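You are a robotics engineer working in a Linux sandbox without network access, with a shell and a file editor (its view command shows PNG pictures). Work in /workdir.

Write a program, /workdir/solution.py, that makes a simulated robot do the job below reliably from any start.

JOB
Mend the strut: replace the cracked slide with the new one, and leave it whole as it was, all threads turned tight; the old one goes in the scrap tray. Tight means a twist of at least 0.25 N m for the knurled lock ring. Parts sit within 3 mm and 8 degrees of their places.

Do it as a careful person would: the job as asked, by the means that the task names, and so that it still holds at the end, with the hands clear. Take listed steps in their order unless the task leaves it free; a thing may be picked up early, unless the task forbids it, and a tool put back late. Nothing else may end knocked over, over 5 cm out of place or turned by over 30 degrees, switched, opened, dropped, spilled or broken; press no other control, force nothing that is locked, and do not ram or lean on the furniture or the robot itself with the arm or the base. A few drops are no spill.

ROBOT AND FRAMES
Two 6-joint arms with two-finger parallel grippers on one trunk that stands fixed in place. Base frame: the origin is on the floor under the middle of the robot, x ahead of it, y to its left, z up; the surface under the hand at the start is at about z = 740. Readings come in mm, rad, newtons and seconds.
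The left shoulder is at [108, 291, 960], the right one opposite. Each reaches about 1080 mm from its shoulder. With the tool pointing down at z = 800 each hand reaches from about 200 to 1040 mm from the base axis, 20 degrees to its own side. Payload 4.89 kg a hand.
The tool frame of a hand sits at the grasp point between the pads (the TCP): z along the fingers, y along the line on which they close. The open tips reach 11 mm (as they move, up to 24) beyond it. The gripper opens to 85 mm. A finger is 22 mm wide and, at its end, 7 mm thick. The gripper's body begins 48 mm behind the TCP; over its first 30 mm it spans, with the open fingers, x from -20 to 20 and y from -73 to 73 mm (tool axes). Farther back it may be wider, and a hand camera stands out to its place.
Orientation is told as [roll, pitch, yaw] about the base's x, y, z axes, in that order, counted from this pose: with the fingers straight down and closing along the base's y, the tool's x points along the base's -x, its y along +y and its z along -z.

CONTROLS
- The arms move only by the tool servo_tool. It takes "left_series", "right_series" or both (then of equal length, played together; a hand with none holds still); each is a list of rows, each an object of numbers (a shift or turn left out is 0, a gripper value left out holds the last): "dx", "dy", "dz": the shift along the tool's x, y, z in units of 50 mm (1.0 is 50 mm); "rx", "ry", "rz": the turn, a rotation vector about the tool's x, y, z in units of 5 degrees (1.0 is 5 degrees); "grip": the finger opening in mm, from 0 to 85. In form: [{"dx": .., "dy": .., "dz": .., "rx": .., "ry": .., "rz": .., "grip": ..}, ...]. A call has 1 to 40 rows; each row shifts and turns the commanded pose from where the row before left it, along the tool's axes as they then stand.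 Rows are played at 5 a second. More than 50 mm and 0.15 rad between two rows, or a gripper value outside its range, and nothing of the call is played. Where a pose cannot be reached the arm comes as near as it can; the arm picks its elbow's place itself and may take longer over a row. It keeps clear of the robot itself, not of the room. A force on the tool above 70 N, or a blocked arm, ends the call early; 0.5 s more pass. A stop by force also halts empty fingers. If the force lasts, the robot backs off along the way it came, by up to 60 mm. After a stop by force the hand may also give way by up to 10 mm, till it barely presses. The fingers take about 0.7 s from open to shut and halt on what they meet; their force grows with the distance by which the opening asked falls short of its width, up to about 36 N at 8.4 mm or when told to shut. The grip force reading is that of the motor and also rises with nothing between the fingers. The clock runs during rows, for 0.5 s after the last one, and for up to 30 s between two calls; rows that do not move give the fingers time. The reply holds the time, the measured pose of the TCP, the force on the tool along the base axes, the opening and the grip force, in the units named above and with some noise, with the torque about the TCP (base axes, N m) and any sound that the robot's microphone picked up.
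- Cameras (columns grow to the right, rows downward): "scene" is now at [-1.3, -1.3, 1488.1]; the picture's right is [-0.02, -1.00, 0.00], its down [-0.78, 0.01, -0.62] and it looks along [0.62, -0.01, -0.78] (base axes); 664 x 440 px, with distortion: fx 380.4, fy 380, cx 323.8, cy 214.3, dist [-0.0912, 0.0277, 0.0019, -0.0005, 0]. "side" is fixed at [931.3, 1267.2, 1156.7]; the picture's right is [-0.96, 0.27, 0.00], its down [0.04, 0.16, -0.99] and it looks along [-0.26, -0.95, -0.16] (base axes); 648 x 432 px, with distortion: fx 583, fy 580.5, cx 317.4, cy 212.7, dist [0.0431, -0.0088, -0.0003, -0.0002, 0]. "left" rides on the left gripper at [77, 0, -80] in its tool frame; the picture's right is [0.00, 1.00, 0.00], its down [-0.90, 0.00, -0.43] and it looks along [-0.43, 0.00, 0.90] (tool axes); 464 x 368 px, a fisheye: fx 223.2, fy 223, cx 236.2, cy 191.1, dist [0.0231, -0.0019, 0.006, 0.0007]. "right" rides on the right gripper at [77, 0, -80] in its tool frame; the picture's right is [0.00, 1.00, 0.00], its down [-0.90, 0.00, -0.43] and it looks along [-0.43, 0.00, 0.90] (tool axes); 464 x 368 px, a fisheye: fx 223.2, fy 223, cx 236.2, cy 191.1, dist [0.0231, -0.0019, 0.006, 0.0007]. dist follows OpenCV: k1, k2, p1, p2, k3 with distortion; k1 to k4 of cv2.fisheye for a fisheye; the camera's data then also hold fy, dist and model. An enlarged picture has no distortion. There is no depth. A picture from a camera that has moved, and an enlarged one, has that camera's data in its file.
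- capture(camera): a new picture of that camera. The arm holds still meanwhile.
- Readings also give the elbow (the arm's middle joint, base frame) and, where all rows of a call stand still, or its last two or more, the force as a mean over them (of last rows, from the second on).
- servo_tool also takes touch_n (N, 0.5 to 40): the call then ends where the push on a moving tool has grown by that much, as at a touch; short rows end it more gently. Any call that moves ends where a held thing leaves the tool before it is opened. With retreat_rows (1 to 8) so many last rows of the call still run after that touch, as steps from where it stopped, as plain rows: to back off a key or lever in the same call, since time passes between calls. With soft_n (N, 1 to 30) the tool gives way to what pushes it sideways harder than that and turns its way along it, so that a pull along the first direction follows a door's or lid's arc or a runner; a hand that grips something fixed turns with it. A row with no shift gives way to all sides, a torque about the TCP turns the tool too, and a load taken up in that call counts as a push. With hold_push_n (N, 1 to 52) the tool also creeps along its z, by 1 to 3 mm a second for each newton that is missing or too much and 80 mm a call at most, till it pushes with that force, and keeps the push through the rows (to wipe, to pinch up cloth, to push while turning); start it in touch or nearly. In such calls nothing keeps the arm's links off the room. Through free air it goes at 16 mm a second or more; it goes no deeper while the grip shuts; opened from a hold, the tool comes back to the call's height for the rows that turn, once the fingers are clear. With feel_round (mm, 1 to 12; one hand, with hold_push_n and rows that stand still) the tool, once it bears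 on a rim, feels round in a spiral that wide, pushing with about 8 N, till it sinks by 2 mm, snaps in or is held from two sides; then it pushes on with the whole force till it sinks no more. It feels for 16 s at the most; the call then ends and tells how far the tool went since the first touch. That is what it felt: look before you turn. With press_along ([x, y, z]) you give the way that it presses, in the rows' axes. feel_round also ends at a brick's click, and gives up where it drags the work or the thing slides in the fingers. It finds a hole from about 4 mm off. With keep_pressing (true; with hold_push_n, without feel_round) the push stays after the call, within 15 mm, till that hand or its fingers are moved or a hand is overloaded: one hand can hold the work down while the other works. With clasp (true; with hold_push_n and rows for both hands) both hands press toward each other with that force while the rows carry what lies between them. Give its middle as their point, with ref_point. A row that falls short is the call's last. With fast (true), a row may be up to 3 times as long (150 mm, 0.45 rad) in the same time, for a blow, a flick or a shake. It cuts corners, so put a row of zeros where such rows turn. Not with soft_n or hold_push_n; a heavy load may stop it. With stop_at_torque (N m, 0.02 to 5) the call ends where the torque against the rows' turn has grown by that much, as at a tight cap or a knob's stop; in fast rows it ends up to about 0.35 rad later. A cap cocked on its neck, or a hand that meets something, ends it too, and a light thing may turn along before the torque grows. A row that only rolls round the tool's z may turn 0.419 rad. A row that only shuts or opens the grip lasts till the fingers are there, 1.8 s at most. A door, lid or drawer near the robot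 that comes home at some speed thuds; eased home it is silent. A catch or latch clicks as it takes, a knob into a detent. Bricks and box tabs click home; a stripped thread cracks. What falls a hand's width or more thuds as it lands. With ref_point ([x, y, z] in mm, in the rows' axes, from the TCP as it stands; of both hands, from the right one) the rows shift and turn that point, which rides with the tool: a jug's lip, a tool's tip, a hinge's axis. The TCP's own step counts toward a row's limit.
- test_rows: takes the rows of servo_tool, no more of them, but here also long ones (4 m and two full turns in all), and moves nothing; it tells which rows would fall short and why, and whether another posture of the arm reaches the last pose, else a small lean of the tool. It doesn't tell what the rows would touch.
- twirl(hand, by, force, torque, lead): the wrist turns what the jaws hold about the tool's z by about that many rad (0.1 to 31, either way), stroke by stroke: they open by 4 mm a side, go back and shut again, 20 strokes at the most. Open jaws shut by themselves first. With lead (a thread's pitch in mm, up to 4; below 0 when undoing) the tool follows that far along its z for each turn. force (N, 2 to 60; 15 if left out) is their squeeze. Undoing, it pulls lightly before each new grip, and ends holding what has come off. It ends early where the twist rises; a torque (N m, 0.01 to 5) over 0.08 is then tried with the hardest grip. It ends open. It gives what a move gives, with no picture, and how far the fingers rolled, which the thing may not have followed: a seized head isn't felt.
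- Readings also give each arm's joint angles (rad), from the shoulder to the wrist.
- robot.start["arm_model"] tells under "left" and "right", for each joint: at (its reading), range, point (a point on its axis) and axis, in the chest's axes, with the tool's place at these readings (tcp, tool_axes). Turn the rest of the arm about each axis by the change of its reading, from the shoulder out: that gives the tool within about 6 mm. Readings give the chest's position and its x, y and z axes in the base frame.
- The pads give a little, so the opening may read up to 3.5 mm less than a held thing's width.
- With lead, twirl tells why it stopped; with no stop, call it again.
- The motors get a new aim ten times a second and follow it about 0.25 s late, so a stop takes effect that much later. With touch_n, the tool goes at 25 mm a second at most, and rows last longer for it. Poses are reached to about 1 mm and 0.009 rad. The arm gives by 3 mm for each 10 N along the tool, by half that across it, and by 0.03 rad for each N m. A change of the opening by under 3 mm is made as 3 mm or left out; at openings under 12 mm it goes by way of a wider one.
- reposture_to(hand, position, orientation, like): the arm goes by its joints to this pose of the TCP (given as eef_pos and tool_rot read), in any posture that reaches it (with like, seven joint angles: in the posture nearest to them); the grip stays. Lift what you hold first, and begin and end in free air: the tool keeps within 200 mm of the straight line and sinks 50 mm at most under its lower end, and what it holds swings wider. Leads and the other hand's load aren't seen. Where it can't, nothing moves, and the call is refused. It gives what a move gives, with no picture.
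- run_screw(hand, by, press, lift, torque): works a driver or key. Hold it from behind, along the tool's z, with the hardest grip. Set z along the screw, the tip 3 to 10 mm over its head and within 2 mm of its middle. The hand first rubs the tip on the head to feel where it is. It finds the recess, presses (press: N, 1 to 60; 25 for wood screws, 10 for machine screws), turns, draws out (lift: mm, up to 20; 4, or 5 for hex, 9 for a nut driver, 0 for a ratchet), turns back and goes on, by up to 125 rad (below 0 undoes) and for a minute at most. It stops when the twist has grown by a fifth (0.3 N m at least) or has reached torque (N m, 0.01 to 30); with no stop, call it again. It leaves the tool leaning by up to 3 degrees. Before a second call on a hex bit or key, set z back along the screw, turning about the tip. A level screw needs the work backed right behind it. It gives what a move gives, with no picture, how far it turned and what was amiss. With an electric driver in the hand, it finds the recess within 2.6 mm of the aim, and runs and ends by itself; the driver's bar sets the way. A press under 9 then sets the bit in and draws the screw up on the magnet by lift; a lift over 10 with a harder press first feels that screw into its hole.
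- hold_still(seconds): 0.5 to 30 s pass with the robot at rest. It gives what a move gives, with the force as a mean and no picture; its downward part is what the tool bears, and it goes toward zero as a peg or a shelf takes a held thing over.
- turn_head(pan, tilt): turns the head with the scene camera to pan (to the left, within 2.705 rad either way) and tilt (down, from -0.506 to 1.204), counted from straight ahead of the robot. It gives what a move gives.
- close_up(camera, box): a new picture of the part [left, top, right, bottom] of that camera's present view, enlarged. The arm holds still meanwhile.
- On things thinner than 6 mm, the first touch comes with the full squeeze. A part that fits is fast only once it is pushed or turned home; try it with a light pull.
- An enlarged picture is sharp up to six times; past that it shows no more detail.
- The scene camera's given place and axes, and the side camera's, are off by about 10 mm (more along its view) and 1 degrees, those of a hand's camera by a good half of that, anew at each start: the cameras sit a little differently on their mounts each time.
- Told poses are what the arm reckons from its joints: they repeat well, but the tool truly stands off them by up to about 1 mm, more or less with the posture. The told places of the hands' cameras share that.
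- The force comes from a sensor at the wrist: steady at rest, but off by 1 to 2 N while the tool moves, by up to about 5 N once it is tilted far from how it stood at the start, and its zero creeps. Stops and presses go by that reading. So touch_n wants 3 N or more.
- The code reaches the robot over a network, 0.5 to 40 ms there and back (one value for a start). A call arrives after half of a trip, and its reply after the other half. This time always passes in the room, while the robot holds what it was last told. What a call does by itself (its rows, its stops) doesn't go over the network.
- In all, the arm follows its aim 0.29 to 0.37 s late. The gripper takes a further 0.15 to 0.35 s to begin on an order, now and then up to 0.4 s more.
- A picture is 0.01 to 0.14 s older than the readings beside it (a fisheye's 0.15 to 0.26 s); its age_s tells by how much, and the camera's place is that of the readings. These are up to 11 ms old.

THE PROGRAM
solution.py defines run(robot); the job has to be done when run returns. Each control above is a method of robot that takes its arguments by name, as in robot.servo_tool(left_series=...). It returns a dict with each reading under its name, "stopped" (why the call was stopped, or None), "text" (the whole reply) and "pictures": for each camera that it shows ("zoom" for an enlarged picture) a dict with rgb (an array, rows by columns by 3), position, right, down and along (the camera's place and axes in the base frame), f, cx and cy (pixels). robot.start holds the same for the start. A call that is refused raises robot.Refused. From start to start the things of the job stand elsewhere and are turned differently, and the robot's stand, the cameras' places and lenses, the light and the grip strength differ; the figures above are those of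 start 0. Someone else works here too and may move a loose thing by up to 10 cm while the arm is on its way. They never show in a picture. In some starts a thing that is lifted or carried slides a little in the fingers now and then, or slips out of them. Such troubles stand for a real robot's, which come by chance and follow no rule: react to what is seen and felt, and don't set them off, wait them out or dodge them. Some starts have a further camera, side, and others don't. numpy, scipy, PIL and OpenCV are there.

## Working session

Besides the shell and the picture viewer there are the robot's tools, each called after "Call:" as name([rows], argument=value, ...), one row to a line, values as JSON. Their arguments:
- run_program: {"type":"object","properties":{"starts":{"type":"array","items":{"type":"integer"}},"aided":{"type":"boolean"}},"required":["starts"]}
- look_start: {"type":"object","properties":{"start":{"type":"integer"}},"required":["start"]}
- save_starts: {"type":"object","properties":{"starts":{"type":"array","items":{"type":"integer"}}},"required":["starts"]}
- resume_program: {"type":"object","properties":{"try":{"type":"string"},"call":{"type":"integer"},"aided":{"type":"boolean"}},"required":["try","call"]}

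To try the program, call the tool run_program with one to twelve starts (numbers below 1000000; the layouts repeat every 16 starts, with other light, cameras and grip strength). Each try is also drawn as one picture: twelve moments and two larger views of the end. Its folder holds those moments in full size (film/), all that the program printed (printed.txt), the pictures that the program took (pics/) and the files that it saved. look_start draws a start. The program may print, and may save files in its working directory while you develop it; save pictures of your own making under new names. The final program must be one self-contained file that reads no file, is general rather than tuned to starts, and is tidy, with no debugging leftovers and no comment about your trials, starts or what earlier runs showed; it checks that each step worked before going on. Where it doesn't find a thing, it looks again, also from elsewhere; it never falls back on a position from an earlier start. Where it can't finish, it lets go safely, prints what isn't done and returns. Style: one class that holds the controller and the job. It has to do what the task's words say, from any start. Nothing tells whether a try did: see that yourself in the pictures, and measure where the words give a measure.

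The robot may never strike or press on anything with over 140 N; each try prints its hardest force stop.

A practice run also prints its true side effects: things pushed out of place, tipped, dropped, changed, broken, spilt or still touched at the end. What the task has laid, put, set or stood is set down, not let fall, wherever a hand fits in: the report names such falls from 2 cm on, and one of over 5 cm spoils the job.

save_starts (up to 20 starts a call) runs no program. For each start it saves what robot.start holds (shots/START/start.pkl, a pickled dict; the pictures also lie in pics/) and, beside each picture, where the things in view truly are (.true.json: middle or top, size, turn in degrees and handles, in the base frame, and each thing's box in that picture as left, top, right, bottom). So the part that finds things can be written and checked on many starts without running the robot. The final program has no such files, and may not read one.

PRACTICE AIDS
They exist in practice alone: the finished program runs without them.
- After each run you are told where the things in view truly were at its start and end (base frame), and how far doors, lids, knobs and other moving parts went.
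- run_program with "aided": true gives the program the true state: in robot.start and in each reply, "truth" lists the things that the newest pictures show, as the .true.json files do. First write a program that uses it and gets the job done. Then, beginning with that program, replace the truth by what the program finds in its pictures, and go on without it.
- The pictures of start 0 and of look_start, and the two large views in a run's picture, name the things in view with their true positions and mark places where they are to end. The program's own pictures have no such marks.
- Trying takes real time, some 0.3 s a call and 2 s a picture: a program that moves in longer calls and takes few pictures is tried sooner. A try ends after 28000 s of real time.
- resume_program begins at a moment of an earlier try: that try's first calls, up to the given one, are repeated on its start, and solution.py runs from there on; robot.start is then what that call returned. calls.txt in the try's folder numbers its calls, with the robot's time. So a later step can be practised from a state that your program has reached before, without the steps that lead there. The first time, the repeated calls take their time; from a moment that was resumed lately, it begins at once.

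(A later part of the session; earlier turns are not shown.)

```bash
cd /workdir; cat src/f_parts*
```

```text
    # ------------------------------------------------------------ finding parts

    def middle(self, name):
        return apply(self.poses[name], PARTS[name].middle)

    def on_post(self, name):
        offset = apply(inv(self.strut), self.poses[name][:3, 3])
        return name not in ("tube", "pin") and norm(offset[:2]) < 4 and offset[2] > 45

    def on_strut(self, name):
        return name in self.poses and (self.on_post(name) or norm((self.poses[name] - self.seat(name))[:3, 3]) < 24)

    def under_tube(self, name):
        """Whether a loose part lies where the fitted tube would keep the fingers from it."""
        if name == "tube" or name not in self.poses or self.on_strut(name):
            return False
        u, v, _ = dots(SHAPES[name], inv(self.strut) @ self.poses[name]).T
        return any((abs(u - 120) < 95) & (abs(v) < 24))

    def match(self, name, views, guesses, shifts, anchor, axes, spread, slack=1.5):
        """The best (score, pose) of a part near the shifted guesses. spread counts along the axes, at the anchor."""
        body, others = SHAPES[name], self.things(name)
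        colour = None if name == "tube" else PARTS[name].colour
        if self.held not in (None, name):
            others.append((SHAPES[self.held], self.tool() @ self.hold))
        rough, fine = [], []
        for guess in guesses:
            scores = edge_scores(views, body, guess, others, shifts, slack, colour)
            rough.append((scores.max(), frame(shifts[scores.argmax()]) @ guess))
        for _, pose in sorted(rough, key=lambda item: -item[0])[:3]:
            pivot = (frame(yaw=yaw_of(pose)) if axes is None else axes).copy()
            pivot[:3, 3] = apply(pose, anchor)
            pose, _ = refine(views, body, pose, others, spread, pivot, slack)
            fine.append((edge_scores(views, body, pose, others, STILL, 0.4, colour)[0], pose))
        return best(fine)

    def match_on_post(self, name, views, pose, yaws, rises):
        """The best (score, pose) of a part on the post: so much higher than the pose, or right on its seat."""
        spread = np.array([0.3, 0.3, 2, 0.004, 0.004, 0 if name in ROUND else 0.1])
        guesses = [pose @ frame(yaw=yaw) for yaw in ([0] if name in ROUND else yaws)]
        score, pose = self.match(name, views, guesses, np.outer(rises, UP), (0, 0, 0), None, spread, 1)
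        rise = (pose - self.seat(name))[2, 3]
        if abs(rise) < 3.5:
            spread[2] = 0.2
            seated = self.match(name, views, [frame(-rise * UP) @ pose], STILL, (0, 0, 0), None, spread, 1)
            return best([seated, (score - 0.08, pose)])
        return score * (rise > 0), pose

    def match_seated(self, name, views):
        """The (score, pose) of the tube or the pin within the play that it has in its place."""
        guesses = [self.seat(name), self.seat(name) @ (SAG if name == "pin" else PERCH)]
        return self.match(name, views, guesses, STILL, (0, 0, 0), None, [0.6, 0.6, 0.4, 0.02, 0.005, 0.01], 1)

    def match_loose(self, name, views, pose, yaws, reach, tilt=0.015):
        """The best (score, pose) of a part that lies within that reach of the pose, turned by one of the yaws."""
        middle, yaws = PARTS[name].middle, [0] if name in ROUND and pose[2, 2] > 0.9 else yaws
        guesses = [turned(pose, apply(pose, middle), UP, yaw) for yaw in yaws]
        shifts = plane_grid((0, 0, 0), reach, max(1.5, reach / 10)).reshape(-1, 3)
        spread = [3, 3, 40 * tilt, tilt, tilt, 0 if len(guesses) == 1 and name in ROUND else 0.1]
        score, pose = self.match(name, views, guesses, shifts, middle, None, spread, max(1.5, reach / 12))
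        score *= 0.5 if lowest(SHAPES[name], pose) < self.strut[2, 3] - 3.5 else 1
        if name == "new slide" and abs(pose[2, 2]) > 0.9:
            return score, which_way_up(views, pose, self.things(name, "stand", "tray"))
        raised = pose[2, 3] > self.strut[2, 3] + 40
        if name != "tube" or raised and score > SURE:
            return score, pose
        shifts = box((-1.5, 0, 1.5), np.arange(-20, 20.5), range(-8, 21, 2) if raised else [0])
        spread = [2, 2, 0.5 + raised, 0.1, 0.005 + 0.05 * raised, 0.03]
        return best([(score - 0.05, pose), self.match_roll(views, pose, shifts, spread)])

    def match_roll(self, views, pose, shifts, spread):
        """The best (score, pose) of the tube, however it has rolled. The shifts count along it, across it and up."""
        guesses = [pose @ frame(roll=roll) for roll in range(-90, 90, 8)]
        guesses = [guess if guess[2, 2] > 0 else guess @ frame(roll=180) for guess in guesses]
        return self.match("tube", views, guesses, apply(frame(yaw=yaw_of(pose)), shifts), (20, 0, 0), None, spread, 0.8)

    def sight(self, name, views):
        """Measures a part where it is thought to be. Returns whether it was there, up to the last picture."""
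        pose, step = self.poses[name], 400 / PARTS[name].size
        if self.on_post(name):
            pose = frame(self.at(0, 0, 0) * [1, 1, 0] + UP * pose[2, 3], yaw_of(pose))
            score, pose = self.match_on_post(name, views, pose, np.arange(-4, 5) * step, np.arange(-6, 6.5))
        else:
            score, pose = self.match_loose(name, views, pose, np.arange(-3, 4) * step, 12)
            if self.on_strut(name):
                score, pose = best([self.match_seated(name, views), (score - 0.06, pose)])
        last = edge_scores(views[-1:], SHAPES[name], pose, self.things(name), STILL, 0.4)[0]
        there = score > FOUND and last > 0.6 * score
        if there:
            self.poses[name] = pose
        return there

    def close_look(self, name):
        focus, size = close_range(name)
        return self.zoom(apply(self.poses[name], focus), size + 15)

    def close_views(self, point, size, turns=(0, -90, 90, 180)):
        """Two enlarged pictures of a place, from different sides."""
        views = []
        for turn in turns:
            view = self.look_at(point, 130 + 0.7 * size, self.heading() + turn, size) if len(views) < 2 else None
            views += [view] if view else []
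        return views

    def hunt(self, name, near, views=()):
        """Finds a part, first in the views. One that looks the same when turned is taken to have turned the least."""
        before, match = self.poses.pop(name, self.seat(name)), (FOUND + 0.05, None)
        for other in chain(self.search_mat(name, views, near, []), self.search(name, near)):
            match = best([match, other])
            if match[0] > SURE:
                break
        if match[1] is None:
            raise RuntimeError(f"the {name} can't be found")
        alike = [match[1] @ frame(yaw=yaw) for yaw in range(0, 360, SYMMETRY.get(name, 360))]
        self.poses[name] = max(alike, key=lambda pose: pose[:3, 0] @ before[:3, 0])

    def search(self, name, near):
        """Yields (score, pose) of what may be the part: round a place, on the strut, and all over the mat."""
        tried = []
        if norm((near - self.seat(name)[:3, 3])[:2]) < 60:
            yield from self.search_seat(name)
        for spots in ([near], [self.at(u, 30, 0) for u in (-200, 100, 400)]):
            views = [self.look_at(np.r_[spot[:2], BENCH], 400, self.heading() + turn)
                     for spot, turn in product(spots, (0, -90))]
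            yield from self.search_mat(name, [view for view in views if view], near, tried)
        yield from self.search_seat(name)

    def search_seat(self, name):
        """Yields the best (score, pose) of the part in or over its place on the strut, if it can be there."""
        seat, part = self.seat(name), PARTS[name]
        if all(self.on_strut(other) for other in self.below(name)):
            views = self.close_views(apply(seat, part.middle) + 10 * UP, part.size + 40)
            if name in LENGTHWISE:
                score, pose = best(self.match_loose(name, views, frame(rise * UP) @ seat, [0], 20, 0.05)
                                   for rise in (0, 8, 16))
                yield best([self.match_seated(name, views), (score - 0.06, pose)])
            else:
                yield self.match_on_post(name, views, seat, range(0, 360, 6), np.arange(-2, 30))

    def blobs(self, name, views, near):
        """Poses of the unexplained patches on the bench that may be the part, the likeliest first."""
        part, grid = PARTS[name], apply(self.strut, plane_grid((0, 0, 12), MAP, CELL))
        known = [(UPRIGHTS, self.strut), *self.things("stand", "tray")]
        board = within(SHAPES["stand"], self.strut, grid, 6)
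        ground, wood, colour = (colour_at(views, kind, grid, known) for kind in ("ground", "wood", part.colour))
        strange, colour, found = seen_mean(1 - np.maximum(ground, board * wood)), seen_mean(colour), []
        for doubt, mask in enumerate([strange > 0.6, strange > 0.3, colour > 0.5]):
            for rim in patches(mask * self.bench):
                (col, row), sides, angle = cv2.minAreaRect(rim)
                if CELL * min(sides) > 7 and 0.22 < CELL * max(sides) / part.size < 1.15:
                    yaw = self.heading() - angle + 90 * (sides[0] > sides[1])
                    pose = frame(grid[round(row), round(col)] - 12 * UP, yaw)
                    share = colour[cv2.fillPoly(np.zeros_like(self.bench), [rim], 1) > 0].mean()
                    found.append((min(share, 0.3) - doubt / 10 - norm((pose[:3, 3] - near)[:2]) / 1000, pose))
        return [pose for _, pose in sorted(found, key=lambda item: -item[0])]

    def bars(self, views, centre, reach, cell, yaws, ends):
        """Poses of the pale bars on the bench that may be the tube with its ends so high, the likeliest first."""
        known, found = self.things("stand", "tray"), []
        for low, high in ends:
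            lean = frame(UP * (low + high) / 2, pitch=np.degrees(np.arcsin((high - low) / 200)))
            pattern = [(colour, apply(lean, [*spots.mean(0), 0])[2], spots * [lean[0, 0], 1]) for colour, spots in BAR]
            far = reach if high == 12 else min(reach, 120)
            found += [(score, pose @ lean) for score, pose in
                      sweep(views, pattern, np.r_[centre[:2], BENCH], far, yaws, cell, 1 + far // 100, known)
                      if self.on_map(self.bench, apply(pose, box((-80, 80), [0], [0])))]
        return [pose for score, pose in sorted(found, key=lambda item: -item[0]) if score > 0.45]

    def search_mat(self, name, views, near, tried):
        """Looks closely at up to four untried spots in the views, and yields the part's (score, pose) at each."""
        if not views:
            return
        spots = (self.bars(views, self.at(110, 0, 0), 450, 4, range(0, 360, 3), [(12, 12), (12, 68), (80, 80)])
                 if name == "tube" else self.blobs(name, views, near))
        for spot in islice((spot for spot in spots if all(norm(spot[:3, 3] - other) > 20 for other in tried)), 4):
            tried.append(spot[:3, 3])
            yield self.match_bar(spot) if name == "tube" else self.match_lying(name, spot)

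    def match_bar(self, spot):
        """The best (score, pose) of the tube near the spot, from two sides that tell how high its ends are."""
        turns = sorted((90, -90), key=lambda turn: (inv(self.strut) @ spot @ frame(yaw=turn))[1, 0])
        looks = (self.look_at(spot[:3, 3], 300, yaw_of(spot) + turn, 300, pitch)
                 for turn, pitch in product(turns, (-25, 20)))
        views, matches = list(islice(filter(None, looks), 2)), [(0, None)]
        yaws = (yaw_of(spot) + np.add.outer((0, 180), np.arange(-10, 11, 2))).ravel()
        for ends in ([(12, 12)], [*product((12, 24), range(24, 90, 10))], [*product((40, 54, 68, 90), (68, 80, 90))]):
            for bar in self.bars(views, spot[:3, 3], 44, 2, yaws, ends)[:1] if views else ():
                matches += [self.match_tube(views, bar @ frame(yaw=yaw) @ frame((-94, 0, 0)), 21) for yaw in (0, 180)]
        return best(matches)

    def match_tube(self, views, pose, reach):
        """The best (score, pose) of the tube near the pose, shifted along itself by up to that reach."""
        middle = PARTS["tube"].middle
        guesses = [turned(pose, apply(pose, middle), UP, yaw) for yaw in (-3, -1.5, 0, 1.5, 3)]
        shifts = box(np.arange(-reach, reach + 1, 1.5), np.arange(-9, 10, 1.5), (-4, 0, 4))
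        score, pose = self.match("tube", views, guesses, apply(frame(yaw=yaw_of(pose)), shifts), middle, None,
                                 [3, 3, 2, 0.04, 0.04, 0.1])
        shifts = box((-3, -1.5, 0, 1.5, 3), np.arange(-6, 6.5), (-2, 0, 2))
        return best([(score - 0.05, pose), self.match_roll(views, pose, shifts, [2, 2, 1, 0.1, 0.02, 0.03])])

    def match_lying(self, name, spot):
        """The best (score, pose) of a part that lies near the spot in any way."""
        part, spot = PARTS[name], frame(self.floor_at(spot[:3, 3]) * UP) @ spot
        views, yaws = self.close_views(spot[:3, 3] + 15 * UP, part.size + 50), np.arange(0, 180, 600 / part.size)
        matches = [self.match_loose(name, views, spot @ frame(yaw=yaw) @ resting(name, rest), yaws, 21, 0.04)
                   for rest in part.rests for yaw in (0, 180)]
        return max(matches, key=lambda match: match[0] + 0.04 * match[1][2, 2])

    def floor_at(self, point):
        """How high above the mat a thing rests there."""
        return max(SHAPES[name].solids[0].corners[:, 2].max() * within(SHAPES[name], self.poses[name], point)
                   for name in ("stand", "tray") if name in self.poses)

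    def below(self, name):
        """The parts that have to be on the strut before this one."""
        slide = "old slide" if self.on_strut("old slide") else "new slide"
        return [] if "slide" in name else [slide, *STACK[1:STACK.index(name)]]

    def look_in_hand(self):
        """Measures how the part sits between the fingers. Returns the picture."""
        name, tool = self.held, self.tool()
        pose, anchor = tool @ self.hold, apply(inv(self.hold), (0, 0, 15))
        focus, size = close_range(name)
        views = [self.zoom(apply(pose, focus), size)]
        axes, rolls, spread = tool.copy(), [0], np.array([0.6, 0.4, 0.4, 0.004, 0.008, 0.006])
        if name in LENGTHWISE:
            along = pose[:3, LENGTHWISE[name]]
            axes[:3, :3] = Rotation.align_vectors([along, tool[:3, 1]], np.eye(3)[:2])[0].as_matrix()
            anchor = anchor * np.eye(3)[LENGTHWISE[name]]
            rolls, spread[3:5] = range(-18, 19, 6), (0.06, 0.02)
        pinched = apply(pose, anchor)
        guesses = [turned(pose, pinched, axes[:3, 0], roll) for roll in rolls]
        kept, pose = self.match(name, views, guesses, STILL, anchor, axes, spread, 1)
        guesses = [turned(pose, pinched, tool[:3, 1], pitch) for pitch in range(-30, 31, 5)]
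        shifts = box(np.arange(-18, 19, 1.5), [0], np.arange(-27, 22, 1.5)) @ tool[:3, :3].T
        slid, other = self.match(name, views, guesses, shifts, anchor, axes, np.maximum(spread, [3, 0, 3, 0, 0.1, 0]))
        if max(kept, slid) < FOUND:
            raise RuntimeError(f"the {name} is not seen where it should be in the hand")
        hold = inv(tool) @ (other if slid > kept + (0.04 if name == "tube" else 0.07) else pose)
        if name == "pin":
            hold = hold @ frame(pitch=np.degrees(untwist(inv(hold) @ self.hold)[4]))
        elif name != "tube":
            hold[1, 3] -= apply(hold, anchor)[1]
        self.hold = hold
        return views

    # ------------------------------------------------------------ taking and setting down

    def approachable(self, name, tool, width):
        return (lowest(gripper(round(width)), tool) > self.strut[2, 3] + 0.3
                and all(self.clear(frame(rise * UP) @ tool, width + GAPE, 0.5, [name]) for rise in (0, 20, 40, HOVER)))

    def ranked(self, options, *poses):
        """The grasps that come from above at all these poses, those that suit them best first."""
        def cost(item):
            k, grasp = item
            return (k / len(options) + sum(np.hypot(lean / 40, slant / 10) for lean, slant in tilts[k])
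                    + max(tilts[k][-1][0] - LEAN, 0) / 40 + sum(grasp is other for other in self.blocked))

        tilts = [[(angle_between(tool[:3, 2], -UP), abs(angle_between(tool[:3, 1], UP) - 90))
                  for tool in (pose @ grasp.pose for pose in poses)] for grasp in options]
        usable = [(k, grasp) for k, grasp in enumerate(options) if all(lean < LEAN + 27 for lean, _ in tilts[k])]
        return [grasp for _, grasp in sorted(usable, key=cost)]

    def grasp_for(self, name, *poses):
        """A grasp for fitting the part that suits it at all these poses; or None."""
        for grasp in self.ranked(PARTS[name].fitting, poses[-1]):
            if all(self.approachable(name, pose @ grasp.pose, grasp.width) for pose in poses):
                return grasp
        return None

    def fitting_poses(self, name):
        """The poses that decide in which grasp a part can be fitted."""
        before = [entry(self.seat("new slide"), -8, 0, skew) for skew in (SKEW, -SKEW) if name == "tube"]
        return [*before, self.seat(name)]

    def free_spots(self, name, rest):
        """Yields poses on the bare mat from which the part and all others can be taken again, the handiest first."""
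        def cost(option):
            place, yaw = option
            return norm(place - spot) + abs(yaw) / 2.5 + 2 * max(place[1] - 160, 0)

        part, lying = PARTS[name], resting(name, rest)
        spot, onward = np.r_[part.spot, 0], part.fitting
        if rest != part.rests[0]:
            onward = self.ranked(part.loose, lying, resting(name, part.rests[0]))[:12] or part.loose
        obstacles = [(body, pose, 16) for body, pose in self.things(name)]
        for other in MENDED:
            if other != name and other in self.poses and not self.on_strut(other):
                grasp = self.grasp_for(other, self.poses[other], *self.fitting_poses(other))
                obstacles.append((gripper(round(grasp.width + GAPE)), self.poses[other] @ grasp.pose, 8) if grasp
                                 else (SHAPES[other], self.poses[other], 35))
        for place, yaw in sorted(product(plane_grid(spot, 440, 20).reshape(-1, 3), around(45)), key=cost):
            pose = self.strut @ frame(place, yaw) @ lying
            points = dots(SHAPES[name], pose, 60)
            if (self.on_map(self.room, points) >= 20
                    and all(gap(points, body, where) > margin for body, where, margin in obstacles)
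                    and any(self.approachable(name, pose @ grasp.pose, grasp.width) for grasp in onward)):
                yield pose

    def take(self, name, grasp):
        """Takes the part and lifts it clear. Returns False if a last look shows that the grasp won't do."""
        part, planned = PARTS[name], self.poses[name]
        hover = frame(HOVER * UP) @ planned @ grasp.pose
        self.blocked.append(grasp)  # until it has proved good
        self.grip(min(grasp.width + GAPE, 85))
        self.travel(self.beside(hover))
        views = [self.close_look(name)]
        self.travel(hover)
        views.append(self.close_look(name))
        if not self.sight(name, views):
            self.hunt(name, apply(planned, part.middle))
        change = untwist(inv(planned) @ self.poses[name])
        tool = self.poses[name] @ grasp.pose
        if norm(change[:3]) > 8 or norm(change[3:]) > 0.45:
            self.blocked.pop()
            return False
        if not self.approachable(name, tool, grasp.width):
            return False
        self.force_zero = self.read("ft_force")
        self.go(frame(35 * UP) @ tool, 15, rest=0)
        if self.ease(tool, 6, 5) > 2:
            raise RuntimeError(f"something is in the way at the {name}")
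        self.play([])
        self.hold = inv(self.tool()) @ self.poses[name]
        self.grip(0)
        if not -4 < self.width() - grasp.width < 2.5:
            raise RuntimeError(f"the fingers have missed the {name}")
        self.blocked.pop()
        self.held, self.held_width = name, self.width()
        self.hold[1, 3] -= (self.hold @ grasp.pose)[1, 3]
        if self.on_strut(name):
            self.draw_off(name)
        else:
            self.shift(40 * UP, 10, rest=1)
        self.check_grip()
        return True

    def beside(self, tool):
        options = [frame(rise * UP) @ tool @ frame((0, y, 0)) for rise in (15, 60) for y in (-60, 60)]
        return next((pose for pose in options if self.clear(pose, self.width(), 12)), tool)

    def stage(self, tool):
        """Where a part that the hand holds over the post gets down to the mat by the shortest way; or None."""
        height = lowest(SHAPES[self.held], tool @ self.hold) - self.strut[2, 3]
        for reach, yaw in product((65, 85, 105), BEARINGS) if height > 120 else ():
            aside = (self.strut @ frame(yaw=yaw))[:3, 0] * reach
            column = [frame(aside - drop * UP) @ tool for drop in np.linspace(height - 42, 0, 8)]
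            if all(self.clear(pose, self.width(), 7, load=(SHAPES[self.held], self.hold)) for pose in column):
                return column[0]
        return None

    def bring(self, pose):
        """Carries the held part to a pose, keeping it low, and looks how it sits in the hand. Returns the picture."""
        goal = pose @ inv(self.hold)
        stages = [self.stage(self.aim), self.stage(goal)] if norm((goal - self.aim)[:2, 3]) > 80 else []
        for stop in [*[stage for stage in stages if stage is not None], goal]:
            self.travel(stop)
            self.check_grip()
        views = self.look_in_hand()
        self.force_zero = self.read("ft_force")
        return views

    def lower(self, pose, force=3):
        """Lowers the held part till it rests. Returns how far above the pose that is."""
        tool = pose @ inv(self.hold)
        if self.ease(frame(6 * UP) @ tool, 2 * force, 5) < 2:
            self.ease(frame(-4 * UP) @ tool, force, 1)
        return self.tool()[2, 3] - tool[2, 3]

    def release(self):
        """Lets go of the part and draws back. The tube first comes to rest between the barely opened fingers."""
        if self.held:
            self.poses[self.held] = self.tool() @ self.hold
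        name, self.held, width = self.held, None, self.width()
        if name == "tube":
            self.play([], grip=width + 4, rest=5)
        self.grip(min(width + GAPE, 85))
        self.shift(HOVER * UP, 15)

    def set_down(self, goals):
        """Sets the held part down at the first of the poses that suits the hand and proves to be free."""
        name, taken = self.held, []

        def tool_for(goal):
            tool = placing(name, goal, self.hold, self.width())
            return tool if self.approachable(name, tool, self.width()) else None

        for goal in goals:
            if len(taken) == 4:
                break
            for slack in (3, 8):
                if any(norm((goal - other)[:3, 3]) < 50 for other in taken) or tool_for(goal) is None:
                    break
                self.bring(frame(35 * UP) @ tool_for(goal) @ self.hold)
                tool = tool_for(goal)
                if tool is not None:
                    self.go(frame(30 * UP) @ tool, 10, rest=1)
                    if self.lower(tool @ self.hold) < slack:
                        self.release()
                        if name != "tube":
                            self.poses[name] = goal
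                        return
                    self.go(frame(40 * UP) @ tool, 10)
            else:
                taken.append(goal)
        raise RuntimeError(f"there is no place to set the {name} down")

    def park(self):
        self.set_down(self.free_spots(self.held, PARTS[self.held].rests[0]))

    def drawing(self, name, tools, width, by):
        """Yields those of the poses from which the hand has room to draw a part that far over the mat."""
        swept = np.vstack([dots(SHAPES[name], frame(by * share + 2 * UP) @ self.poses[name]) for share in (0.5, 1)])
        shifts = (0 * UP, by, by / 2, 35 * UP, by + 35 * UP)
        for tool in tools if all(gap(swept, *thing) > 0 for thing in self.things(name)) else ():
            if all(self.clear(frame(shift) @ tool, width, 1.5, [name]) for shift in shifts):
                yield tool

    def roll_tube(self, way):
        """Rolls the tube a little to its left (1) or right (-1) under the shut fingertips. Returns whether it could."""
        pose, press = self.poses["tube"], {"hold_push_n": 6}
        across = frame(yaw=yaw_of(pose))[:3, 1] * 13 * way
        tools = [frame(apply(pose, (x, 0, 0)) + (top + finger_reach(0)) * UP - across / 3, yaw_of(pose) + yaw) @ DOWN
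                 for x, top in ((70, 11), (33, 13.8), (110, 11)) for yaw in (90, -90, 0, 180)]
        tool = next(self.drawing("tube", tools, 0, across), None)
        if tool is None:
            return False
        self.grip(0)
        self.travel(frame(20 * UP) @ tool)
        self.force_zero = self.read("ft_force")
        self.ease(frame(-8 * UP) @ tool, 3, 1.5)
        self.play([], rest=3, **press)
        self.shift(across, 1.2, **press)
        self.shift(30 * UP, 3)
        self.grip(50)
        self.poses["tube"] = frame(across / 2) @ pose @ frame(roll=-30 * way)
        self.review(["tube"])
        return True

    def tow(self, name, width):
        """Pinches a part in any way, from that opening, and draws it to where it can be taken, or at least nearer.

        Returns False if it can't.
        """
        pose = self.poses[name]
        points = apply(pose, PARTS[name].middle * box((0, 1, 2.1), [1], [1]))
        outward, handy = bearing(points[1] - self.shoulder()), bearing(self.at(*PARTS[name].spot, 0) - points[1])
        leans = (31, 39, 23, 35, 43, 27, 47, 51, 55, 0, -25)
        tips = product((0, 15, -15), (0, 6), np.unique(points, axis=0), leans, around(9)[:21], (0, 180))
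        tools = (frame(point + rise * UP, outward + yaw, -lean) @ frame((0, 0, finger_reach(30)), half + slant) @ DOWN
                 for slant, rise, point, lean, yaw, half in tips)
        tools = [tool for tool in tools
                 if self.clear(tool, 20, 1.5, [name]) and gap(dots(SHAPES[name], pose), gripper(width), tool) > 2]
        ways = [frame(yaw=handy + turn)[:3, 0] * far for far in (60, 25) for turn in around(20)[:11]]
        self.grip(width)
        for by in sorted(ways, key=lambda by: not any(self.loose_grasps(name, frame(by) @ pose))):
            for tool in islice(self.drawing(name, tools, width, by), 8):
                poses = self.route(frame(35 * UP) @ tool)
                if poses is not None and not self.play(poses):
                    self.force_zero = self.read("ft_force")
                    if self.ease(tool, 5, 3) < 3:
                        self.grip(0)
                        self.ease(frame(by + UP) @ tool, 8, 3)
                        self.poses[name] = frame((self.tool() - tool)[:3, 3] * [1, 1, 0]) @ pose
                        self.grip(width)
                    self.shift(35 * UP, 5)
                    self.review([name])
                    return True
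        return False

    def loose_grasps(self, name, pose, *later):
        """Yields the grasps in which the fingers get at a part, those that also suit the later poses first."""
        for grasp in self.ranked(PARTS[name].loose, pose, *later):
            tool = pose @ grasp.pose
            if (self.approachable(name, tool, grasp.width)
                    and gap(dots(SHAPES[name], pose), gripper(round(grasp.width + GAPE)), tool) > 2):
                yield grasp

    def move(self, name, rests=()):
        """Takes a part in any grasp and sets it down on a free spot, in these rests or else as upright as may be.

        Returns False if the fingers can't get at it.
        """
        part, pose = PARTS[name], self.poses[name]
        present = np.argmax([resting(name, rest)[2, :3] @ pose[2, :3] for rest in part.rests])
        for rest in rests or part.rests[:present + 1]:
            spots = list(islice(self.free_spots(name, rest), 80))
            for grasp in self.loose_grasps(name, pose, *[resting(name, rest)] * (name != "tube")):
                tools = (placing(name, spot, inv(grasp.pose), grasp.width) for spot in spots)
                if any(self.approachable(name, tool, grasp.width) for tool in tools):
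                    if self.take(name, grasp):
                        self.set_down(spots)
                    return True
        return False

    def rearrange(self, name):
        """Does something about a part that lies awkwardly: rolls it, moves it or a neighbour, or tows it."""
        pose = self.poses[name]
        rolls = name == "tube" and self.middle(name)[2] < self.strut[2, 3] + 17
        if rolls and abs(pose[2, 1]) > 0.4 and self.roll_tube(np.sign(pose[2, 1] * pose[2, 2])) or self.move(name):
            return
        if rolls and (self.roll_tube(1) or self.roll_tube(-1)):
            return
        gaps = {other: gap(dots(SHAPES[name], pose), SHAPES[other], self.poses[other])
                for other in PARTS if other in self.poses and other != name and not self.on_strut(other)}
        if any(self.move(other) for other in sorted(gaps, key=gaps.get) if gaps[other] < 30):
            return
        if self.on_strut(name) or not any(self.tow(name, width) for width in (72, 48, 28)):
            self.review([name])
            raise RuntimeError(f"the {name} lies where the fingers can't take it")
```

```bash
cd /workdir; cat src/g_job* src/h_run*
```

```text
    # ------------------------------------------------------------ the ring's thread

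    def stroke_range(self):
        """The yaws between which the hand can turn over the post, the clockwise end first."""
        def free(yaw):
            return self.clear(self.over_ring(yaw), 50, 2, ["ring", "collar"])

        yaws = bearing(self.at(0, 0, 0) - self.shoulder()) + np.arange(-130, 131, 10)
        runs = [list(run) for usable, run in groupby(yaws, free) if usable]
        longest = max(runs, key=len, default=[])
        if len(longest) < 4:
            raise RuntimeError("the hand has no room to turn the ring")
        return longest[0], longest[-1]

    def over_ring(self, yaw, rise=0):
        return frame(self.at(0, 0, 147 + rise), yaw) @ DOWN

    def regrip_ring(self, yaw, rise=0):
        """Lets go of the ring and takes it again at that yaw."""
        self.held = None
        self.grip(50)
        self.spin(self.over_ring(yaw, rise), 0.4)
        self.force_zero = self.read("ft_force")
        self.grip(0)
        if abs(self.width() - 38) > 4:
            raise RuntimeError("the fingers have missed the ring")

    def unscrew(self):
        """Turns the ring until it comes off its thread at a light pull."""
        low, high = self.stroke_range()
        rise, lead = self.rise("ring") if self.rise("ring") > 2 else 0, PITCH * (high - low) / 360
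        for _ in range(int(8 * 360 / (high - low))):
            self.regrip_ring(low)
            gain = min(lead, max(THREAD - rise, 0))
            self.spin(self.over_ring(high, gain), 0.3)
            rise += gain
            if gain < lead:
                if self.ease(self.eased_off(self.over_ring(high, gain + 10), UP), 11, 1.5) < 4:
                    self.held, self.held_width, self.threaded = "ring", self.width(), False
                    self.hold = inv(self.over_ring(0, gain)) @ frame(self.at(*SEATS["ring"]) + rise * UP)
                    self.feed(14 * UP, (12, 20), 5, 3)
                    self.spin(self.over_ring(np.clip(self.heading(), low, high), gain + 24), 0.3)
                    self.poses["ring"] = self.tool() @ self.hold
                    return
                self.go(self.over_ring(high, gain))
        raise RuntimeError("the ring does not come off its thread")

    def tighten(self):
        """Runs the ring down its thread and turns it tight."""
        low, high = self.stroke_range()
        rise, lead = self.rise("ring"), PITCH * (high - low) / 360
        self.grip(50)
        self.travel(self.over_ring(high, HOVER))
        self.go(self.over_ring(high, rise), 10)
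        self.threaded = True
        for stroke in range(int(8 * 360 / (high - low))):
            self.regrip_ring(high, rise)
            rise = max(rise - lead, 0)
            self.go(self.over_ring(high, rise - 0.5), rest=0)
            if self.spin(self.over_ring(low, rise - 0.5), 0.25 if rise > 1.5 else 0.12, stop_at_torque=0.12):
                if self.twist_home((low + high) / 2 + 7 * (stroke % 4)):
                    self.release()
                    self.poses["ring"] = self.seat("ring")
                    self.fast.add("ring")
                    return
        raise RuntimeError("the ring does not get tight")

    def twist_home(self, yaw):
        """Turns the ring on with the hardest grip. Returns whether the twist rose to what makes it tight."""
        self.regrip_ring(yaw)
        self.reading = self.robot.twirl(hand=self.hand, by=0.6, force=60, torque=TIGHT, lead=PITCH)
        self.use(self.hand)
        return "rose to the torque" in str(self.reading["stopped"])

    def rise(self, name):
        return self.poses[name][2, 3] - self.seat(name)[2, 3]

    def upside_down(self):
        """Whether the ring has slid past its thread without being turned; it takes the thread one way up only."""
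        return not self.threaded and self.on_strut("ring") and self.rise("ring") < THREAD / 2

    def turn_over(self):
        """Lays the ring on its rim, so that it goes back on the post the other way up."""
        if not self.move("ring", PARTS["ring"].rests[1:]):
            raise RuntimeError("there is no room to turn the ring over")
        if not self.on_strut("ring"):
            self.poses["ring"] = turned(self.poses["ring"], self.middle("ring"), UP, 180)

    # ------------------------------------------------------------ taking apart

    def draw_off(self, name):
        """Draws the held part clear of the strut."""
        self.fast.discard(name)
        self.doubted.discard(name)
        if name == "ring" and self.rise(name) < THREAD + 3 and not self.upside_down():
            self.unscrew()
        if name == "cap":
            self.shift(12 * UP, 2, rest=1)
        clear = {"pin": (0, 32, 0), "tube": (0, 0, 40)}.get(name, (0, 0, POST_TOP + 18 - SEATS[name][2]))
        by = apply(self.seat(name), clear) - (self.tool() @ self.hold)[:3, 3]
        way = self.strut[:3, 1] if name == "pin" else UP
        if by @ way > 3 and not self.feed(way * (by @ way), (12, 20, 30, 40), 5, 3):
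            raise RuntimeError(f"the {name} is stuck")
        self.check_grip()

    def fetch(self, name, *goals):
        """Takes the part from wherever it is, in a grasp that also suits the goals."""
        if name not in self.poses:
            self.hunt(name, self.at(0, 0, 0))
        for _ in range(12):
            grasp = self.grasp_for(name, self.poses[name], *goals) if self.poses[name][2, 2] > 0.9 else None
            if grasp is None:
                self.rearrange(name)
            elif self.take(name, grasp):
                return
        raise RuntimeError(f"the {name} can't be brought into a good grasp")

    def remove(self, name):
        self.fetch(name)
        self.park()

    def sight_tray(self):
        """Measures the tray from above; where it isn't seen, looks along the whole mat."""
        spots = [self.poses["tray"][:3, 3]] if "tray" in self.poses else []
        for spot in [*spots, *[self.at(u, 30, 0) for u in (-250, 100, 400)]]:
            view = self.look_at(spot, 330, self.heading() - 90) or self.look_at(spot, 330, self.heading())
            if view and self.find_furniture("tray", [view]):
                return
        raise RuntimeError("the scrap tray can't be found")

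    def in_tray(self, name):
        if name not in self.poses or "tray" not in self.poses:
            return False
        return all(abs(apply(inv(self.poses["tray"]), self.middle(name))) < [60, 45, 32])

    def scrap(self, name):
        """Sets the old slide down in the scrap tray."""
        self.sight_tray()
        if not self.in_tray(name):
            self.fetch(name)
            lying = resting(name, PARTS[name].rests[0])
            self.set_down([frame(apply(self.poses["tray"], (x, 0, 4)), self.heading() + yaw) @ lying
                           for x in (0, -15, 15) for yaw in around(30)])
            self.sight_tray()
            self.review([name])
        if not self.in_tray(name):
            raise RuntimeError("the old slide is not in the tray")

    # ------------------------------------------------------------ putting together

    def require_clear(self, name, pose):
        if not self.approachable(name, pose @ inv(self.hold), self.width()):
            raise RuntimeError(f"the {name} has slid too far in the fingers")

    def slip_on(self, name):
        """Slips the held part over the post and down to its seat."""
        seat = frame(UP * UNFAST.get(name, 0)) @ self.seat(name)
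        over = frame(UP * (self.at(0, 0, POST_TOP) - seat[:3, 3])[2]) @ seat
        for _ in range(3):
            self.bring(frame(20 * UP) @ over)
            self.require_clear(name, seat)
            self.go(frame(5 * UP) @ over @ inv(self.hold), 5, rest=1)
            if self.feed(-15 * UP, (7, 7) if name == "new slide" else (8, 13, 18), 1.5, 3):
                home = (seat @ inv(self.hold))[2, 3]
                if self.feed(UP * min(home + 6 - self.aim[2, 3], -1), (6, 8, 8, 10), 5, 3):
                    self.feed(UP * (home - 4 - self.aim[2, 3]), (3, 5, 8), 1, 6)
                    return self.release()
            self.poses[name] = over @ frame((0, 0, 10))
            self.draw_off(name)
        raise RuntimeError(f"the {name} does not go down the post")

    def press_cap(self):
        """Presses on the cap with the shut fingertips, ever harder till it snaps home."""
        top = self.seat("cap") @ frame((0, 0, 54 + finger_reach(0)))
        tools = [top @ frame(yaw=yaw) @ DOWN for yaw in around(30)]
        tool = next((tool for tool in tools if self.clear(tool, 0, 2, ["cap"])), tools[0])
        self.travel(frame(30 * UP) @ tool)
        self.grip(0)
        self.force_zero = self.read("ft_force")
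        self.ease(tool, 4, 2)
        for force in (15, 22, 30, 40, 51):
            if "cap" not in self.fast and self.tool()[2, 3] > tool[2, 3] - 6:
                self.play([], rest=5, hold_push_n=force)
        self.shift(UP * (tool[2, 3] + 40 - self.aim[2, 3]), 5)
        self.grip(44)

    def sight_fork(self, views, play):
        """The slide's pose as it shows in the same picture as the part that has to go into its fork."""
        pose = frame(self.at(*SEATS["new slide"]), yaw_of(self.poses["new slide"]) if play else self.heading())
        pose[:2, 3] = self.poses["new slide"][:2, 3]
        guesses = [pose @ frame(yaw=yaw) for yaw in range(-play, play + 1, 2)]
        score, seen = self.match("new slide", views, guesses, box((-1, 0, 1), (-1, 0, 1), [0]), (0, 0, 0), None,
                                 [0.3, 0.5, 0.2, 0.002, 0.002, 0.02 if play else 0.002], 0.7)
        self.poses["new slide"] = seen if score > FOUND else pose
        return self.poses["new slide"]

    def hook_tongue(self, error):
        """Brings a corner of the tongue into the slot and against one cheek, so that the slide swings along with it."""
        fork = self.poses["new slide"]
        side = -1 if (inv(self.strut) @ fork)[1, 0] > 0.05 else 1
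        views = self.bring(entry(fork, -8, -5 * side, SKEW * side))
        self.require_clear("tube", self.seat("tube"))
        fork = self.sight_fork(views, 12)
        outside, inside = (entry(fork, depth, side * (0.6 * depth + error), SKEW * side) @ inv(self.hold)
                           for depth in (-4, 2.5))
        self.go(outside, 2)
        if self.ease(inside, 4, 0.7) < 2:
            self.poses["new slide"] = fork = fork @ frame(yaw=side * (4 + 1.3 * error))
            self.go(entry(fork, 4) @ inv(self.hold), 2, turn=0.03, rest=1)
            if self.ease(entry(fork, 26) @ inv(self.hold), 4, 1.5) < 4:
                return True
        self.go(entry(fork, -8) @ inv(self.hold), 3, turn=0.05, rest=1)
        return False

    def lay_tube(self):
        """Slides the tube's tongue into the fork from its open end, and then lowers the tube into the cradle."""
        for error in (0, 0, 1, -1, 0, 2, -2):
            if self.hook_tongue(error):
                seat = frame(self.poses["new slide"][:3, 3], self.heading()) @ frame((30, 0, 16))
                short = seat @ frame((-2.2, 0, 0))
                self.go(frame(14 * UP) @ short @ inv(self.hold), 1, turn=0.015, rest=1)
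                self.poses["new slide"] = seat @ frame((-30, 0, -16))
                height = self.lower(short)
                if height < 8:
                    self.go(short @ frame((1.6, 0, height + 0.5)) @ inv(self.hold), 1, rest=1)
                    return self.release()
                self.shift(30 * UP, 4, rest=1)
        raise RuntimeError("the tube does not go into the fork")

    def push_pin(self):
        """Pushes the pin through the fork and the tongue, up to its flange."""
        for u, z, yaw in ((0, 0, 0), (0, 0, 0), (0, 0.9, -1.5), (0, -0.9, 1.5), (0.9, 0, -1.5), (-0.9, 0, 1.5)):
            views = self.bring(self.seat("pin") @ frame((0, 32, 0)))
            self.require_clear("pin", self.seat("pin"))
            fork = inv(self.strut) @ self.sight_fork(views, 0)
            hole = self.strut @ frame(fork[:3, 3] * [1, 0, 1] + [30 + u, 0, 16 + z], yaw)
            goal, way = hole @ frame((0, -1.6, 0)) @ inv(self.hold), -hole[:3, 1]
            self.go(frame(-29 * way) @ goal, 3)
            if self.feed(29 * way, (7, 10, 10, 10), 1.5, 3):
                return self.release()
            self.go(frame(-34 * way) @ goal, 4, rest=1)
        self.doubted.add("tube")
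        raise RuntimeError("the pin does not go through its holes")

    def inspect(self, name):
        """Looks at a part that has just been let go, and at both ends of the tube."""
        views, beside = [self.close_look(name)], self.beside(self.aim)
        if name == "tube":
            views += filter(None, [self.look_at(self.at(215, 0, 68), 220, self.heading() - 90, 90, -22)])
        self.travel(beside)
        views.append(self.close_look(name))
        if not self.sight(name, views):
            self.hunt(name, self.middle(name))

    def sits_right(self, name, rise=0):
        if name not in self.poses or name in self.doubted:
            return False
        offset = inv(self.seat(name)) @ self.poses[name]
        axis = {"pin": 1, "spacer": 2, "ring": 2}.get(name, 0)
        turn = angle_between(offset[:3, axis], np.eye(3)[axis])
        turn = min(turn, 180 - turn) if name == "cap" else turn
        return norm(offset[:3, 3] - rise * UP) < 2.6 and turn < {"pin": 6, "tube": 2}.get(name, 4)

    def install(self, name):
        """Puts the part in its place on the strut, makes it fast and checks that it sits right."""
        rises = [0] if name in self.fast else np.arange(UNFAST.get(name, 0) + 1)
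        if not any(self.sits_right(name, rise) for rise in rises):
            self.fetch(name, *self.fitting_poses(name))
            if name == "tube":
                self.lay_tube()
            elif name == "pin":
                self.push_pin()
            else:
                self.slip_on(name)
            self.inspect(name)
        if name == "ring" and self.upside_down():
            return self.turn_over()
        if name in UNFAST and name not in self.fast and any(self.sits_right(name, rise) for rise in rises):
            if name == "ring":
                self.tighten()
            else:
                self.press_cap()
            self.inspect(name)
        if not self.done(name):
            raise RuntimeError(f"the {name} does not sit right")

    def done(self, name):
        if name == "old slide":
            return self.in_tray(name)
        return self.sits_right(name) and (name in self.fast or name not in UNFAST)

    # ------------------------------------------------------------ the job

    def recover(self):
        """After a step has failed: leaves the hand empty and above the work, and finds what it held."""
        name, self.held = self.held, None
        self.play([], grip=0 if name else None)
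        if name and self.width() > self.held_width - 5:
            self.held, self.poses[name] = name, self.tool() @ self.hold
            if self.on_strut(name):
                self.draw_off(name)
            return self.park()
        place = self.tool()[:3, 3]
        self.grip(min(max(self.width() + GAPE, 40), 85))
        self.shift(np.clip(self.at(0, 0, 230)[2] - place[2], 0, HOVER) * UP, 15)
        if name:
            self.hunt(name, place)

    def next_step(self):
        """The next (action, part), by how things are known to stand; None once all is done."""
        wrong = self.left_undone()
        if not wrong:
            return None
        name = wrong[0]
        if name == "old slide" and name in self.poses and not self.on_strut(name):
            return self.scrap, name
        under = [other for other in wrong if self.under_tube(other)]
        over = STACK[1:] if under or "slide" in name else STACK[STACK.index(name) + 1:]
        over = under + [other for other in over if self.on_strut(other)]
        if over:
            return self.remove, over[-1]
        return self.scrap if name == "old slide" else self.install, name

    def attempt(self, action, name):
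        """Does a step, and recovers from what goes wrong in it."""
        for step in (lambda: action(name), self.recover, self.recover, self.let_go):
            try:
                return step()
            except (RuntimeError, self.robot.Refused) as trouble:
                print(f"{name}: {trouble}")
        raise RuntimeError(f"no way to go on with the {name}")

    def review(self, names):
        """Measures once more the parts that later steps may have shifted."""
        for name in names:
            if not self.sight(name, self.close_views(self.middle(name), PARTS[name].size + 20)):
                self.hunt(name, self.middle(name))

    def work(self):
        self.find_strut()
        views = self.survey()
        self.hunt("new slide", self.at(300, 0, 0), views)
        self.mend()

    def mend(self):
        """Works step by step until all is done, and still is so at a last look."""
        tries = Counter()
        while step := self.next_step():
            tries[step] += 1
            if tries[step] > 8:
                raise RuntimeError(f"too many tries with the {step[1]}")
            self.attempt(*step)
            if not self.next_step():
                self.review(("collar", "pin", "old slide"))

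    def let_go(self):
        """Puts down by feel what the hand may still hold, on a free spot if it gets there, and lifts the hand clear."""
        name = self.held
        if name:
            spots = islice(self.free_spots(name, PARTS[name].rests[0]), 20)
            routes = (self.route(frame(45 * UP) @ placing(name, spot, self.hold, self.width())) for spot in spots)
            poses = next(filter(None, routes), [])
            self.held = None
            self.poses.pop(name, None)
            self.play(poses)
            self.force_zero = self.read("ft_force")
            self.ease(frame(UP * (BENCH - self.aim[2, 3])) @ self.aim, 4, 2)
        self.release()

    def left_undone(self):
        return [name for name in ["old slide", *MENDED] if self.strut is None or not self.done(name)]


def run(robot):
    mender = Mender(robot)
    try:
        mender.work()
        print("The strut is mended, and the old slide is in the scrap tray.")
    except Exception as trouble:
        print(f"Stopped: {trouble}. Not in place: {', '.join(mender.left_undone())}.")
        with suppress(RuntimeError, robot.Refused):
            mender.let_go()
```

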